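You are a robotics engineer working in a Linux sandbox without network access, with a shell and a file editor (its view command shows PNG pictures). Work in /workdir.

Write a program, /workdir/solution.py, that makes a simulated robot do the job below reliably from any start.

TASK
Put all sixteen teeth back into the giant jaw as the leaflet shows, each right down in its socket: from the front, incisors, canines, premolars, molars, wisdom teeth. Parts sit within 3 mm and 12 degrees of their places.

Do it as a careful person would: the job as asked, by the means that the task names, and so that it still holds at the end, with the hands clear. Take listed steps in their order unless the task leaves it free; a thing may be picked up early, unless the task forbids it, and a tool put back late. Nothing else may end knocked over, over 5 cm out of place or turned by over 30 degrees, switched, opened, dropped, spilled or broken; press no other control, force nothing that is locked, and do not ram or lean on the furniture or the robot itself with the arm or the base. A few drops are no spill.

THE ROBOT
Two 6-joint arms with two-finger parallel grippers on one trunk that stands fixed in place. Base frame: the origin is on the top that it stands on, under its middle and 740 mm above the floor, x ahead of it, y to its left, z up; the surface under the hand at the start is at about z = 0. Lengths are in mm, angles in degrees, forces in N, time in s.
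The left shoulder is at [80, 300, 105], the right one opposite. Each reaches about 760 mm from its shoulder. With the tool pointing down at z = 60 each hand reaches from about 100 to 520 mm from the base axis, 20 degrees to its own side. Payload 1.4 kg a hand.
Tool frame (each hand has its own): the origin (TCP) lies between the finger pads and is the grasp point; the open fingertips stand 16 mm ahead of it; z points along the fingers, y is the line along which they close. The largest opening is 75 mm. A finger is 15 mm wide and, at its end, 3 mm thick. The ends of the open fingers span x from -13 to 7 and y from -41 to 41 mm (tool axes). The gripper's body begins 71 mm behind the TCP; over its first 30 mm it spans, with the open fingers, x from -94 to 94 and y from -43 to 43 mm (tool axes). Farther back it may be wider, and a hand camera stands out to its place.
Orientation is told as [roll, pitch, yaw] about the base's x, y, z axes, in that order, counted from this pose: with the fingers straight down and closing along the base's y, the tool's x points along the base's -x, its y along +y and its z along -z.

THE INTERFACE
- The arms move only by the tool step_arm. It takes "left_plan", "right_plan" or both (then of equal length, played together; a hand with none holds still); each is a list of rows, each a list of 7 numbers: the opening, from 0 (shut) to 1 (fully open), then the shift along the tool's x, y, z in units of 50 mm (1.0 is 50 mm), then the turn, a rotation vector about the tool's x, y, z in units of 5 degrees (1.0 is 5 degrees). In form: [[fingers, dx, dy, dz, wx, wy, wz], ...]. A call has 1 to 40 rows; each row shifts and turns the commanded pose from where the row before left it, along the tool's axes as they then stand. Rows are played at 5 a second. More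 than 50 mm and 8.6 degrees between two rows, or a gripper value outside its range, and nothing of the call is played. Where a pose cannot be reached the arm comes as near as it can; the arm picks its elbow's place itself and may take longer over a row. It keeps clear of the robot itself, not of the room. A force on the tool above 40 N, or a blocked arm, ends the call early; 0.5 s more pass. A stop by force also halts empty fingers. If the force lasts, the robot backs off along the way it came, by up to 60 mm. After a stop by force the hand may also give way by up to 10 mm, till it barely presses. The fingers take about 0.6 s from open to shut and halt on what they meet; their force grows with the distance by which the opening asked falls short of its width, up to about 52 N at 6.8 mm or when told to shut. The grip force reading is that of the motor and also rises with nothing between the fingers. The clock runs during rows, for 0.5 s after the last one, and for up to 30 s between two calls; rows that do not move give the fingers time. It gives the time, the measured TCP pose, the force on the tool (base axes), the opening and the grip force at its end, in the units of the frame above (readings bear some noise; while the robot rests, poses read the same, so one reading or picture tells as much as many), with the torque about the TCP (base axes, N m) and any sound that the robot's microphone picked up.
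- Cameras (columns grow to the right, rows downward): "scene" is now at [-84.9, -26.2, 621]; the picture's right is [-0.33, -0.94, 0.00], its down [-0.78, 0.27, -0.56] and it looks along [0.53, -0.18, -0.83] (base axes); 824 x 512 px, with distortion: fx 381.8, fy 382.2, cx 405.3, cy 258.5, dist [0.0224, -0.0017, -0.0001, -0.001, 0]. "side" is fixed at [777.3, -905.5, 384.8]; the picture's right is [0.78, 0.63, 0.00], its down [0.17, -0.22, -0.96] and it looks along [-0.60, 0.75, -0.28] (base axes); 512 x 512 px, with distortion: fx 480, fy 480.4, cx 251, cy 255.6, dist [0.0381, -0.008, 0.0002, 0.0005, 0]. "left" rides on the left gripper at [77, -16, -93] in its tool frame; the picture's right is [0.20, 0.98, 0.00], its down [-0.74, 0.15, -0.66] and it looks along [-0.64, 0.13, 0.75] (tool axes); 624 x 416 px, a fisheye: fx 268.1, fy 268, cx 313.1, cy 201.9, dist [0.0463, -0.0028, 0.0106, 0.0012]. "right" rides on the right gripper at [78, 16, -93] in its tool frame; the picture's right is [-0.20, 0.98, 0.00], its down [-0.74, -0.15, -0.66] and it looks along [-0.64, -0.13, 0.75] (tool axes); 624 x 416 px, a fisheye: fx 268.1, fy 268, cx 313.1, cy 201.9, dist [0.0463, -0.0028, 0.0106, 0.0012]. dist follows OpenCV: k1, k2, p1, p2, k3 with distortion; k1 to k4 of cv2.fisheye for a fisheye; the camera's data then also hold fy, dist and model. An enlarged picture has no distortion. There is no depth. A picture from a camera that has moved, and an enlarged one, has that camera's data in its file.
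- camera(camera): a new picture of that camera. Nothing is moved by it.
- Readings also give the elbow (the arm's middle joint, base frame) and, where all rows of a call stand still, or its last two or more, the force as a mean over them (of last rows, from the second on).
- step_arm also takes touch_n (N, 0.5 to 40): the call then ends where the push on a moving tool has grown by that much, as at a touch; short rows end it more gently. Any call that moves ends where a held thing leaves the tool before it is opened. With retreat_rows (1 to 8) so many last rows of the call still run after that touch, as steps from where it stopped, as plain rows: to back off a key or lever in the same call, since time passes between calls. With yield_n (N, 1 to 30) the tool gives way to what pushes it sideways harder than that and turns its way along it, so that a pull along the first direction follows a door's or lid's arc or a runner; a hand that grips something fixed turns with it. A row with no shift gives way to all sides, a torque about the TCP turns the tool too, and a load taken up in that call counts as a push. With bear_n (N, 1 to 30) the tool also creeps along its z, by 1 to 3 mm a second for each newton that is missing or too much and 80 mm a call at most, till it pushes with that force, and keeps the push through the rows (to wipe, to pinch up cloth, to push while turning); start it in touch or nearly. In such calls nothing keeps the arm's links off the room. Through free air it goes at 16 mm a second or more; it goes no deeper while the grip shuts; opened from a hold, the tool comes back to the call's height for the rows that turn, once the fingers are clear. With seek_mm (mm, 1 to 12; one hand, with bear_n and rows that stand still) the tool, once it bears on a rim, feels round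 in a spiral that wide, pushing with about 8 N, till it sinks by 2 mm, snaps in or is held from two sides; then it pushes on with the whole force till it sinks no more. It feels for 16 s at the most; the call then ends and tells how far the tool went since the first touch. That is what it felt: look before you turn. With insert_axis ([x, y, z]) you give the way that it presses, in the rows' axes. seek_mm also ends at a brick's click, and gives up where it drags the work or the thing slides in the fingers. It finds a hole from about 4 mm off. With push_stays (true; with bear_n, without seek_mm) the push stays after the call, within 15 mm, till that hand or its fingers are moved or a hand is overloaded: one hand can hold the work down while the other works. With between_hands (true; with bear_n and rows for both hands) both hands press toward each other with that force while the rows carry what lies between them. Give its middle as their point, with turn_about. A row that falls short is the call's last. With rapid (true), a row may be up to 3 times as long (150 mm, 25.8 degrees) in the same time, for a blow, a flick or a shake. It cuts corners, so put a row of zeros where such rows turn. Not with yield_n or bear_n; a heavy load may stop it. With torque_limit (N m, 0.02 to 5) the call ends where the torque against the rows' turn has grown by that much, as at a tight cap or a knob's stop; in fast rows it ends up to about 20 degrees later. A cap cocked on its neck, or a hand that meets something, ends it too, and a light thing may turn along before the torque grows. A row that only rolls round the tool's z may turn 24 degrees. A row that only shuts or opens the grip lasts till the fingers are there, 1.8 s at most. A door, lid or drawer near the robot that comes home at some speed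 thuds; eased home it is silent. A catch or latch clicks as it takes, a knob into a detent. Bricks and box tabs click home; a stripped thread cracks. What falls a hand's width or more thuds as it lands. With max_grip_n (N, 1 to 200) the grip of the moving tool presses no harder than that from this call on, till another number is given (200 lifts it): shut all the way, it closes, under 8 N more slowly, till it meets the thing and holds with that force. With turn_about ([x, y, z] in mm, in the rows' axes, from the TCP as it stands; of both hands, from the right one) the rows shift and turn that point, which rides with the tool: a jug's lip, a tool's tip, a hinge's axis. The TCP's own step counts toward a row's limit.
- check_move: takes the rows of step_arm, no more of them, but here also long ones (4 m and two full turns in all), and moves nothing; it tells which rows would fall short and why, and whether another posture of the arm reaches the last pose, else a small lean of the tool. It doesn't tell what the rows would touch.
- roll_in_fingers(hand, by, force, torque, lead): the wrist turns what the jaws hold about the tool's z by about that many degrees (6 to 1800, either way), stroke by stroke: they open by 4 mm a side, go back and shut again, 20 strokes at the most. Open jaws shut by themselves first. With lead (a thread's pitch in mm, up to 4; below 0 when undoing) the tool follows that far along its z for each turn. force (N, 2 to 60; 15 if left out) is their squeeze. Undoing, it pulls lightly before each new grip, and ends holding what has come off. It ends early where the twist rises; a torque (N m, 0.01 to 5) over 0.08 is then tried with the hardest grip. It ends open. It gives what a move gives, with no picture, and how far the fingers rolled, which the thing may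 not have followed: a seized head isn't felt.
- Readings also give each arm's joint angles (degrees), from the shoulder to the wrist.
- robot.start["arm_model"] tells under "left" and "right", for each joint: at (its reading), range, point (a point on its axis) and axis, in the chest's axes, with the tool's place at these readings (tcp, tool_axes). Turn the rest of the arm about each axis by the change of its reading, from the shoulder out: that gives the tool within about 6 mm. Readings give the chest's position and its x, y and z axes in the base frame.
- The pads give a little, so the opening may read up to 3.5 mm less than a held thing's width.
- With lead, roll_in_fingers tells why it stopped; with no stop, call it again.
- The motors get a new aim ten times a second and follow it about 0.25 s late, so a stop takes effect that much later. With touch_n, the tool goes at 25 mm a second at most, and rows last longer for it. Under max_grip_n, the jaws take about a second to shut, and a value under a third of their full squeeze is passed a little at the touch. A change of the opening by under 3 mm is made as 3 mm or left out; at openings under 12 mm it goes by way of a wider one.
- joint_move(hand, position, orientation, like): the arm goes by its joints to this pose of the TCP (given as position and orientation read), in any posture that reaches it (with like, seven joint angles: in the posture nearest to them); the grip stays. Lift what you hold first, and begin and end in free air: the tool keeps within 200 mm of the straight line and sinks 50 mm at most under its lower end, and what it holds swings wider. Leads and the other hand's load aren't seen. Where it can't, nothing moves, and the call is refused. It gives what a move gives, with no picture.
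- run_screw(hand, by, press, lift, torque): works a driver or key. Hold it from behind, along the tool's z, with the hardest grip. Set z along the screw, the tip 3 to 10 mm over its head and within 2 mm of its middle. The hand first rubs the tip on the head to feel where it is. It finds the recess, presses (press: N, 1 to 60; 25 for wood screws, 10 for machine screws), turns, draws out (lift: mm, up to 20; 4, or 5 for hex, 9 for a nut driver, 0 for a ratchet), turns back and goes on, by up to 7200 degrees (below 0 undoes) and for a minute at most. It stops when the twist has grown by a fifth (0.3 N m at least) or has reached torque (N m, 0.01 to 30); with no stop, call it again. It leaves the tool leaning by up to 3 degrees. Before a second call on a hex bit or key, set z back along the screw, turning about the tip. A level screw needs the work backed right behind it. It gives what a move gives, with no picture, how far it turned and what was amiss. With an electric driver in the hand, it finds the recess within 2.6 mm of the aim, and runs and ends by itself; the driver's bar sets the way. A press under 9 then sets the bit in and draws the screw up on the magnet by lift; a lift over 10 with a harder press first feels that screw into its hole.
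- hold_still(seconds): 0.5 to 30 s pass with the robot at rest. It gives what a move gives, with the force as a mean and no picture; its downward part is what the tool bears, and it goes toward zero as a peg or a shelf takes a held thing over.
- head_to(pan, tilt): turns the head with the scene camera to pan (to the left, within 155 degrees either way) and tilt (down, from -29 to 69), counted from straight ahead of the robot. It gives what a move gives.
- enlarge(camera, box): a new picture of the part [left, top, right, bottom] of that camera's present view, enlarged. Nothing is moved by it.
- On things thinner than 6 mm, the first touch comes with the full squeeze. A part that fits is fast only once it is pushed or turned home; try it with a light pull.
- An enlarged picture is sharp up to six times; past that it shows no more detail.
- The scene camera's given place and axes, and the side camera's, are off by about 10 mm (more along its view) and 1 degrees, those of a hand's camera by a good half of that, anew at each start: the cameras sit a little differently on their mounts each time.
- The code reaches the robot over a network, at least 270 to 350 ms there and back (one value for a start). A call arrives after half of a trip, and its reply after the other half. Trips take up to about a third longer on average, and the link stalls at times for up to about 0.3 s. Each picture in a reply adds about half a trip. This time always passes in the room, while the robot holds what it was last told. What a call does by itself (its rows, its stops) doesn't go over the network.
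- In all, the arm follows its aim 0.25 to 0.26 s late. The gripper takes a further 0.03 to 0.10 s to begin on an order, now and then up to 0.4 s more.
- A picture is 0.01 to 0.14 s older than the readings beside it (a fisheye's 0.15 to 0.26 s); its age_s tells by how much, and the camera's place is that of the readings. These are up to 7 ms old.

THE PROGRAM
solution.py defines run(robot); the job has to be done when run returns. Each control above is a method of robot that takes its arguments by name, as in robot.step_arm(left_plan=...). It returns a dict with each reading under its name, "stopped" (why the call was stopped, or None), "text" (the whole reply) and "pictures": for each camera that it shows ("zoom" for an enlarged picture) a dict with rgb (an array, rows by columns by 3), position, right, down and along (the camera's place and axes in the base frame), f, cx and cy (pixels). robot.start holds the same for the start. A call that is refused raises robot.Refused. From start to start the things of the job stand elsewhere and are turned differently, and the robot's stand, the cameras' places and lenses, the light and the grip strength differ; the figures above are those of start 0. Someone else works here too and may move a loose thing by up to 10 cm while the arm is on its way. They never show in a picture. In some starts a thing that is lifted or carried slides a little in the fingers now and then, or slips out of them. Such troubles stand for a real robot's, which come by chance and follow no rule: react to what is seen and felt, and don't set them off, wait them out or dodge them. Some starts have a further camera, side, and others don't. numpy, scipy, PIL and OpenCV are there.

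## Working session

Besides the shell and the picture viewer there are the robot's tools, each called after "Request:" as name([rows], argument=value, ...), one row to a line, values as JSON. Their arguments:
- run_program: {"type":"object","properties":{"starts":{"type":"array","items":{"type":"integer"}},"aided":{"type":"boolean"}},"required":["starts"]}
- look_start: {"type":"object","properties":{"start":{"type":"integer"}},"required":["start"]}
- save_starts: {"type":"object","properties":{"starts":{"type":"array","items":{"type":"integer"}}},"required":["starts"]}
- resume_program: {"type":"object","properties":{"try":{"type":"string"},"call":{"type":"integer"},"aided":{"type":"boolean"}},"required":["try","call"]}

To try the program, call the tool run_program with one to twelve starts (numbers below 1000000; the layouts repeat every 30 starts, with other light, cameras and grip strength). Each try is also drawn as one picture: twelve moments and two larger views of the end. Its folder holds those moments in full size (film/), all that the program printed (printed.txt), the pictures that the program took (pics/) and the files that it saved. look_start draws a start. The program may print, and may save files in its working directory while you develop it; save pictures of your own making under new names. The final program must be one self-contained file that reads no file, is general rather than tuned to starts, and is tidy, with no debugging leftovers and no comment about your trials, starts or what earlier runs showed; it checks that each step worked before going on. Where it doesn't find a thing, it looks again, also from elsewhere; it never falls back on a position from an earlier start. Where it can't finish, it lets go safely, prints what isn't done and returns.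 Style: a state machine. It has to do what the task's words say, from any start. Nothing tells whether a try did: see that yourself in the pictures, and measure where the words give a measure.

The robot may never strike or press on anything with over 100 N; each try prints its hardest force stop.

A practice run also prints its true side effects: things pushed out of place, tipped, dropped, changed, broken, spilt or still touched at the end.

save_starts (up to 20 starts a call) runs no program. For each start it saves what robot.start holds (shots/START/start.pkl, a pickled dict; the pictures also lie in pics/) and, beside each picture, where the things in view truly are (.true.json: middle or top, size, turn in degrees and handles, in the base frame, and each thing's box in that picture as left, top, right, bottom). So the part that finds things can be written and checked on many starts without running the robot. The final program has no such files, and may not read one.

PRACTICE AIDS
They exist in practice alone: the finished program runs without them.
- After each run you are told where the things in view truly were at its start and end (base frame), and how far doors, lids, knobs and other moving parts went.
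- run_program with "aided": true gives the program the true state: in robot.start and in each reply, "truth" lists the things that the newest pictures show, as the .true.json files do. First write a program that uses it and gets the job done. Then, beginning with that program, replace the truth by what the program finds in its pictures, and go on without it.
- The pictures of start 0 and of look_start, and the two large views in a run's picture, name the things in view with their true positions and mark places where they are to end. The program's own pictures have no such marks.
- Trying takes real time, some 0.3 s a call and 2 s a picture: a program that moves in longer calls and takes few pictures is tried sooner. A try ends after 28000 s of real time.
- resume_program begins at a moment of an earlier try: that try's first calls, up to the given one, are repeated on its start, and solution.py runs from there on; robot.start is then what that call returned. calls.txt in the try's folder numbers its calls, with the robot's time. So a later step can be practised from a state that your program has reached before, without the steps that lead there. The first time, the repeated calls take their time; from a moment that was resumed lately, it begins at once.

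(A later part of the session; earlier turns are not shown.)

```bash
cd /workdir/dev; cat wrap.py devsol.py x_drop.py dbg.py f1.py rep.sh t4.py; cat ed.py build.py
```

```text
"""dev wrapper: logs every call and every fit"""
import sys,os,time,pickle,traceback
from dbg import *
G={'n':0,'last':None,'truth':None,'job':None,'fit':0,'t':0}
LOG=[]
class Tap:
    def __init__(s,r): s._r=r;s.start=r.start;s.Refused=r.Refused;G['truth']=r.start.get('truth');LOG.append(('start',{},r.start))
    def __getattr__(s,name):
        f=getattr(s._r,name)
        def call(**k):
            r=f(**k);G['n']+=1
            if r.get('truth'):G['truth']=r['truth']
            if r.get('time_s'):G['t']=r['time_s']
            r2=dict(r);r2['pictures']={c:dict(p,rgb=cv2.imencode('.jpg',p['rgb'],[cv2.IMWRITE_JPEG_QUALITY,97,cv2.IMWRITE_JPEG_SAMPLING_FACTOR,cv2.IMWRITE_JPEG_SAMPLING_FACTOR_444])[1]) for c,p in (r.get('pictures') or {}).items()}
            LOG.append((name,k,r2))
            return r
        return call
OUT=open('log.txt','w');BRIEF=[]
def P(*a): print(f"[{G['n']:4d} {G['t']:6.1f}]",*a,flush=True,file=OUT)
def B(*a): P('PRINT',*a);BRIEF.append(f"[{G['n']}] "+' '.join(map(str,a))[:90])
def truth_near(p):
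    if not G['truth']:return ''
    t=min(G['truth'],key=lambda t:np.linalg.norm(np.array(t['centre'])-p))
    return f"TRUE {t['name'][:5]} {t['centre']} yaw {t['yaw']} tilt {t['tilt']} foot {t['foot_top_z'][0]}"
class Pk(pickle.Pickler):
    def persistent_id(s,o): return 'robot' if isinstance(o,Tap) else 'kind:'+o.name if isinstance(o,m.Kind) else None
def snap(job,name):
    os.makedirs('state',exist_ok=True)
    with open(f"state/{G['n']:04d}_{name}.pkl",'wb') as f: Pk(f).dump(job)
def install():
    os.makedirs('ov',exist_ok=True);m.print=B
    oj=m.Arm.jump
    def jump(s,g):
        r=oj(s,g);P('      JUMP',s.name,s.pose[:3,3].round(1),'lag',(s.pose[:3,3]-g[:3,3]).round(1),r);return r
    m.Arm.jump=jump
    ow=m.Picture.whiteness
    def wh(s,*a):
        r=ow(s,*a)
        if r<.97:P('   whiteness',round(r,2))
        return r
    m.Picture.whiteness=wh
    om=m.match;cur={}
    def match(picture,pose,cov,model,cover=()):
        t=time.process_time();r=om(picture,pose,cov,model,cover)
        who=sys._getframe(1).f_code.co_name
        if who=='fit_crown':who=sys._getframe(2).f_code.co_name
        if who=='<listcomp>' or who=='survey_rack':
            return r
        P(f'   {who}: sup {r.support:.2f} n {int(r.seen.sum())} d',dd(m.untwist(m.inverse(pose)@r.pose)),'sd',dd(np.sqrt(np.diag(cov))).round(1),'->',dd(np.sqrt(np.diag(r.covariance))).round(1),f'{time.process_time()-t:.1f}s')
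        if cur.get('pic') is not picture:cur.update(pic=picture,fits=[],n=G['n'])
        cur['fits'].append((r.pose,model(r.pose),list(cover)))
        cv2.imwrite(f"ov/{cur['n']:04d}.jpg",show(picture,*cur['fits'],label=f"{cur['n']} {who} {r.support:.2f}"),[cv2.IMWRITE_JPEG_QUALITY,88])
        LOG.append(('match',dict(n=cur['n'],who=who,pose=pose,cov=cov,parts=[(p.points.astype(np.float32),p.look,p.slack) for p in model(pose)],cover=[p.points.astype(np.float32) for p in cover]),dict(pose=r.pose,support=r.support)))
        return r
    m.match=match
    op=m.Arm.play
    def play(s,aims,**k):
        r=op(s,aims,**k);rep=[e for e in LOG if e[0]=='step_arm'][-1][2]
        if VERB or r:P('      play',s.name[0],len(aims),'pos',s.pose[:3,3].round(1),'lag',(s.pose[:3,3]-aims[-1][:3,3]).round(1),'F',rep[s.name+'_wrist_force'],'w',s.width,rep[s.name+'_grasp_force'],('STOP '+r[:110]) if r else '')
        snd=[l for l in rep['text'].split('\n') if 'sound' in l or 'heard' in l]
        if snd:B('SOUND',snd)
        return r
    m.Arm.play=play
    og=m.Arm.glide
    def glide(s,goal,**k):
        n=G['n'];r=og(s,goal,**k);P('    glide',G['n']-n,'calls, off',(s.pose[:3,3]-goal[:3,3]).round(1),round(m.apart(s.pose,goal)[1],1),'STOP' if r else '');return r
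    m.Arm.glide=glide
    import inspect
    src=inspect.getsource(m.Job);names=[n for n in vars(m.Job) if f'    def {n}(' in src[src.index('# States'):] and len(inspect.signature(getattr(m.Job,n)).parameters)==1]
    for n in names:
        def mk(n,f):
            def g(s):
                G['job']=s;snap(s,n);t=time.process_time();r=f(s);x=''
                if n=='survey':
                    x=str([(h.pose[:3,3].round(1).tolist(),round(m.heading(h.pose),1),[t.kind.name[:3] for t in h.teeth()]) for h in [s.jaw]+s.racks])
                elif n=='calibrate': x=str([(h.pose[:3,3].round(1).tolist(),round(m.heading(h.pose),1)) for h in [s.jaw]+s.racks])+str([(s.estimator.state[s.estimator.slots[a]][:6]/m.DEG).round(1) for a in s.arms])
                elif n=='choose' and s.hop and r.__name__!='finish':
                    x=f"=========== {s.tooth.kind.name} {m.in_base(s.tooth)[:3,3].round()} -> {m.in_base(s.hop.site)[:3,3].round()} {s.hop.arm.name} turn {m.heading(s.hop.grip):.0f} lean {180-m.tilt(s.hop.grip):.0f}"
                elif n in('grasp','align') and s.held is not None and s.hop:
                    w=s.estimator.tool(s.hop.arm)@s.held
                    x=f"held vs plan {dd(m.untwist(s.hop.grip@s.held))} w {s.hop.arm.width} "+truth_near(w[:3,3])
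                    if n=='align':x+=f" off {dd(m.untwist(m.inverse(m.in_base(s.hop.site))@w))}"
                elif n=='check' and s.tooth and s.tooth.site:
                    x=f"seat {dd(m.untwist(m.inverse(s.tooth.site.pose)@s.tooth.pose))} "+truth_near(m.in_base(s.tooth)[:3,3])
                P(n,'->',getattr(r,'__name__',r),f'{time.process_time()-t:.1f}s',x);return r
            g.__name__=n;return g
        setattr(m.Job,n,mk(n,getattr(m.Job,n)))
VERB=True
def run(robot,hook=None):
    install();t=time.time()
    try:
        if hook:hook(m)
        m.run(Tap(robot))
    except Exception: traceback.print_exc(file=OUT);BRIEF.append(traceback.format_exc()[-300:])
    finally:
        pickle.dump(LOG,open('log.pkl','wb'));P('END real',round(time.time()-t));print(*BRIEF[:5],f'{len(BRIEF)} notes; real {time.time()-t:.0f}s',sep='\n')
import sys; sys.path.insert(0,'/workdir/dev')
import wrap
def hook(m): m.MOST_TROUBLES=4
def run(robot): wrap.run(robot,hook)
import sys; sys.path.insert(0,'/workdir/dev')
import wrap, numpy as np, os
def hook(m):
    rng=np.random.default_rng(int(os.getcwd().split('start')[-1]))
    oc=m.Job.calibrate
    def shots(s):
        for a in s.arms:s.park(a)
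        scene=m.Picture(s.robot.camera(camera='scene')['pictures']['scene'])
        for y in (-450,-160,130):
            s.robot.enlarge(camera='scene',box=m.view_box(scene,m.box((130,460),(y-160,y+160),[0])))
    def calibrate(s):
        shots(s);r=oc(s)
        for i in rng.permutation(16)[:7]: s.given_up.add(s.jaw.sites[i])
        return r
    def carry(s):
        arm,_,site=s.hop
        goal=s.over_site(m.ROOT+25+m.HEADROOM);start=s.estimator.tool(arm)
        start=m.raised(start,goal[2,3]-start[2,3]);share=rng.uniform(0,1)
        s.travel(arm,arm.chain.between(start,goal,share))
        w=(s.estimator.tool(arm)@s.held)[:3,3]
        arm.set_fingers(arm.width+10,rows=8);s.held=None
        s.given_up.add(next(x for x in s.jaw.sites if x not in s.given_up))
        wrap.P('DROPPED',s.tooth.kind.name,round(share,2),w.round())
        arm.look(m.WIDE_VIEW);shots(s)
        return s.choose
    m.Job.calibrate=calibrate;m.Job.carry=carry;m.MOST_TROUBLES=5
def run(robot): wrap.run(robot,hook)
import cv2, numpy as np, pickle, glob, json
import main as m
from sheet import sheet
np.set_printoptions(suppress=True,precision=2,linewidth=170)
def show(pic,*fits,gamma=.7,label=None):
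    im=(255*(pic.rgb[...,::-1]/255)**gamma).astype(np.uint8).copy()
    for pose,parts,cover in fits:
        o=pic.trace(pose,parts+m.moved(m.inverse(pose),m.covers(cover)))
        if not len(o.part):continue
        off,cl=pic.edges(o,parts,2)
        for u,d,c in zip(o.pixels,off,cl):
            cv2.circle(im,tuple(np.round(u*8).astype(int)),6,(0,255,0) if c>.5 and abs(d)<1.2 else (0,200,255) if c>.5 else (0,0,255),-1,cv2.LINE_AA,3)
    if label:cv2.putText(im,label,(5,im.shape[0]-8),0,.6,(0,255,255),2)
    return im
def undistort(p,f,centre,size):
    import geo
    U,V=np.meshgrid(np.arange(size[0])+.5,np.arange(size[1])+.5)
    mp=(geo.proj_c(p,np.stack([(U-centre[0])/f,(V-centre[1])/f,U*0+1],-1))-.5).astype(np.float32)
    return dict(rgb=cv2.remap(p['rgb'],mp[...,0],mp[...,1],cv2.INTER_CUBIC),f=f,cx=centre[0],cy=centre[1],**{k:p[k] for k in ('position','right','down','along')})
def dd(v): return np.r_[v[:3],v[3:]/m.DEG]
def loadlog(run):
    d=glob.glob(f'/workdir/runs/{run}*')[0];L=pickle.load(open(d+'/log.pkl','rb'))
    calls=[e for e in L if e[0]!='match'];fits=[e for e in L if e[0]=='match']
    return calls,fits
def getpic(calls,n):
    p=dict(next(iter(calls[n][2]['pictures'].values())));p['rgb']=cv2.imdecode(p['rgb'],1);return m.Picture(p)
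def crop(im,c,r,k=3):
    x,y=int(c[0]),int(c[1]);im=cv2.copyMakeBorder(im,r,r,r,r,0)
    return cv2.resize(im[y:y+2*r,x:x+2*r],None,fx=k,fy=k,interpolation=cv2.INTER_CUBIC)

def loadstate(path,robot=None):
    class U(pickle.Unpickler):
        def persistent_load(s,p): return robot if p=='robot' else next(k for k in m.KINDS if 'kind:'+k.name==p)
    return U(open(sorted(glob.glob(path))[-1],'rb')).load()
from p2 import *
K={k.name[:5]:k for k in m.KINDS};ims=[];t0=time.time()
for run in sys.argv[1:]:
    C,F=loadlog(run);job=loadstate(f'/workdir/runs/{run}/state/*choose*');hs=[job.jaw]+job.racks
    for h in hs:
        h.pose=h.surveyed
        for s in h.sites:s.tooth=None
    rel=m.Relief(hs);n=[i for i,c in enumerate(C) if c[0]=='camera'][-1]
    truth=max([C[j][2].get('truth') or [] for j in range(n-2,n+4)],key=len);off=np.array([300,-160,47])-job.jaw.surveyed[:3,3]
    loose=[t for t in truth if t['tilt']>10];got=set()
    for j in (1,2,3):
        pic=getpic(C,n+j);fits=[]
        for spot,patch in m.root_patches(pic,pic.pose,rel):
            t=min(loose,key=lambda t:np.linalg.norm(spot+off-t['centre']));d=np.linalg.norm(spot+off-t['centre'])
            if d>35: print('  false patch',spot.round(),patch.sum());continue
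            if id(t) in got:continue
            got.add(id(t));tooth=m.Tooth(K[t['name'][:5]]);q,v=m.fit_loose(pic,pic.pose,tooth,spot,patch)
            p=pic.pose@v;c=m.apply(p,[0,0,(tooth.kind.height-26)/2])+off
            print(t['name'][:5],t['centre'],'q %.2f'%q,'err',(c-t['centre']).round(),'tilt',t['tilt'],round(m.tilt(p)));fits.append((v,tooth.parts(v),[]))
            im=show(pic,fits[-1]);ims.append(crop(im,pic.project(v[:3,3]),65,2))
    print(run,'missed',[t['centre'] for t in loose if id(t) not in got],round(time.time()-t0))
sheet(ims,'/workdir/v/a.jpg',8,230,230)
#!/bin/bash
# troubles only
for r in "$@"; do for d in /workdir/runs/$r*; do echo "## $d: $(grep -c 'check ->' $d/log.txt) checks"; grep -E "STOP [a-zA-Z]|PRINT|JUMP|END|Traceback|Error" $d/log.txt | cut -c1-170 | head -${N:-8}; done; done
from dbg import *
import sys,re
ARCH=[(k.name.split()[0][:5],300+x,-160+s*y,-90-s*a) for k,x,y,a in m.ARCH for s in(-1,1)]
Z=dict(incis=48,canin=51,premo=46,molar=45,wisdo=44)
def judge(truth):
    worst=[0,0];n=0
    for k,x,y,a in ARCH:
        t=min(truth,key=lambda t:np.hypot(t['centre'][0]-x,t['centre'][1]-y));d=np.linalg.norm(np.subtract(t['centre'],[x,y,Z[k]]));e=np.hypot((t['yaw']-a+180)%360-180,t['tilt'])
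        if t['name'][:5]==k and d<=3 and e<=12:n+=1;worst=np.maximum(worst,[d,e])
    return n,worst
if __name__=='__main__':
  for d in sorted(glob.glob(f'/workdir/runs/{sys.argv[1]}*')):
    run=d.split('/')[-1];C,F=loadlog(run+'/../'+run) if 0 else (lambda L:([e for e in L if e[0]!='match'],[e for e in L if e[0]=='match']))(pickle.load(open(d+'/log.pkl','rb')))
    last={}
    for _,k,r in F:
        key=(k['who'],k['n'])
        if key not in last or r['support']>last[key][1]['support']+(.08 if k['who']=='see_held' else -9): last[key]=(k,r)
    mins={w:round(min([r['support'] for (ww,n),(k,r) in last.items() if ww==w] or [9]),2) for w in('fit_holder','calibrate','locate','see_standing','see_held')}
    sl=[]
    for (w,n),(k,r) in last.items():
        ch=dd(m.untwist(m.inverse(k['pose'])@r['pose']))
        if w=='see_held' and (np.linalg.norm(ch[:3])>2.5 or np.linalg.norm(ch[3:])>5): sl.append((n,round(np.linalg.norm(ch[:3]),1),round(np.linalg.norm(ch[3:]),1)))
    print(run,list(map(float,mins.values())),'slides',[tuple(map(float,s)) for s in sl])
def sub(p,*pairs):
    p='/workdir/dev/src/'+[f for f in sorted(__import__('os').listdir('/workdir/dev/src')) if f.startswith(p)][0]
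    s=open(p).read()
    for a,b in zip(pairs[::2],pairs[1::2]):
        assert s.count(a)==1,(s.count(a),a)
        s=s.replace(a,b)
    open(p,'w').write(s)
import glob
open('/workdir/dev/main.py','w').write(''.join(open(f).read() for f in sorted(glob.glob('/workdir/dev/src/*.py'))).rstrip()+'\n')
```

```bash
cd /workdir/dev; python build.py; cat p2.py | head -40; ls /workdir/runs/015_start0/state | head -5; sed -i "s#state/\*choose\*#state/*calibrate*#" f1.py; timeout 550 python f1.py 015_start0 015_start1 2>&1 | tail -40
```

```text
from dbg import *
import time,sys
class R: start=pickle.load(open('/workdir/shots/0/start.pkl','rb'))
def world():
    arms=[m.Arm(R,'right'),m.Arm(R,'left')]
    jaw=m.Jaw(m.placed(300,-160,47));racks=[m.Rack(m.placed(320,112,33.4)),m.Rack(m.placed(320,-432,33.4))]
    K={k.name[:3]:k for k in m.KINDS}
    for r,ks in zip(racks,(['can','mol','inc','pre','pre','inc','wis','mol'],['inc','pre','mol','inc','mol','can','pre','wis'])):
        for s,k in zip(r.sites,ks): s.kind=K[k];m.Tooth(K[k]).put(s,s.pose)
    return arms,jaw,racks,m.Estimator(arms,[jaw]+racks)
def step(arms,jaw,racks,est,socket):
    res=[]
    for t in [t for r in racks for t in r.teeth() if t.kind is socket.kind]:
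        c,h=m.Planner(est,arms,t,socket).first_hop(t)
        side=m.apply(m.inverse(jaw.pose),m.in_base(t)[:3,3])[1]*socket.pose[1,3]
        res.append((c+(side<0)*1.5,t,h))
    return min(res,key=lambda r:r[0])
if __name__=='__main__':
  rng=np.random.default_rng(1)
  for trial in range(int(sys.argv[1])):
    W=arms,jaw,racks,est=world();out=[];t0=time.time()
    if trial:
        for a in arms: est.state[est.slots[a][:6]]=rng.normal(0,1.5*m.DEG,6)
        for h in [jaw]+racks: h.pose=h.pose@m.twist(np.r_[0,0,0,rng.normal(0,.7*m.DEG,2),0])
    for socket in jaw.sites:
        while not socket.tooth:
            c,t,h=step(*W,socket)
            if not h: out.append('FAIL');m.Tooth(socket.kind).put(socket,socket.pose);break
            out.append(f"{'*' if h.site is not socket else ''}{h.arm.name[0]}{180-m.tilt(h.grip):.0f}:{c:.1f}")
            t.put(h.site,h.site.pose)
    print(' '.join(out),round(time.time()-t0))
0000_survey.pkl
0011_calibrate.pkl
0034_approach.pkl
0034_choose.pkl
0044_grasp.pkl
molar [304.0, -359.0, 48.0] q 0.56 err [-3. -2. -4.] tilt 76 78
premo [200.0, -273.0, 9.0] q 0.80 err [-2.  1. -2.] tilt 80 82
premo [280.0, -483.0, 43.0] q 0.76 err [-10.   7.   5.] tilt 80 81
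molar [330.0, 66.0, 61.0] q 0.61 err [ 26.   5. -31.] tilt 149 148
incis [213.0, 19.0, 8.0] q 0.80 err [2. 2. 2.] tilt 86 87
  false patch [430.  29.  71.] 435
canin [286.0, -20.0, 9.0] q 0.27 err [-6. -0. 11.] tilt 82 82
015_start0 missed [[478.0, 36.0, 10.0]] 16
premo [158.0, -294.0, 9.0] q 0.79 err [-4. -1.  1.] tilt 80 78
incis [212.0, -251.0, 7.0] q 0.63 err [-6.  1.  3.] tilt 86 89
premo [267.0, -280.0, 10.0] q 0.68 err [-10.   4.  12.] tilt 80 80
molar [214.0, -29.0, 12.0] q 0.70 err [-5.  4.  9.] tilt 75 74
wisdo [275.0, 87.0, 43.0] q 0.76 err [ 4.  6. -4.] tilt 93 87
premo [328.0, -16.0, 9.0] q 0.63 err [-3.  3.  6.] tilt 80 80
incis [178.0, -71.0, 7.0] q 0.83 err [-4.  2.  2.] tilt 86 90
015_start1 missed [[528.0, 132.0, 12.0]] 35
```

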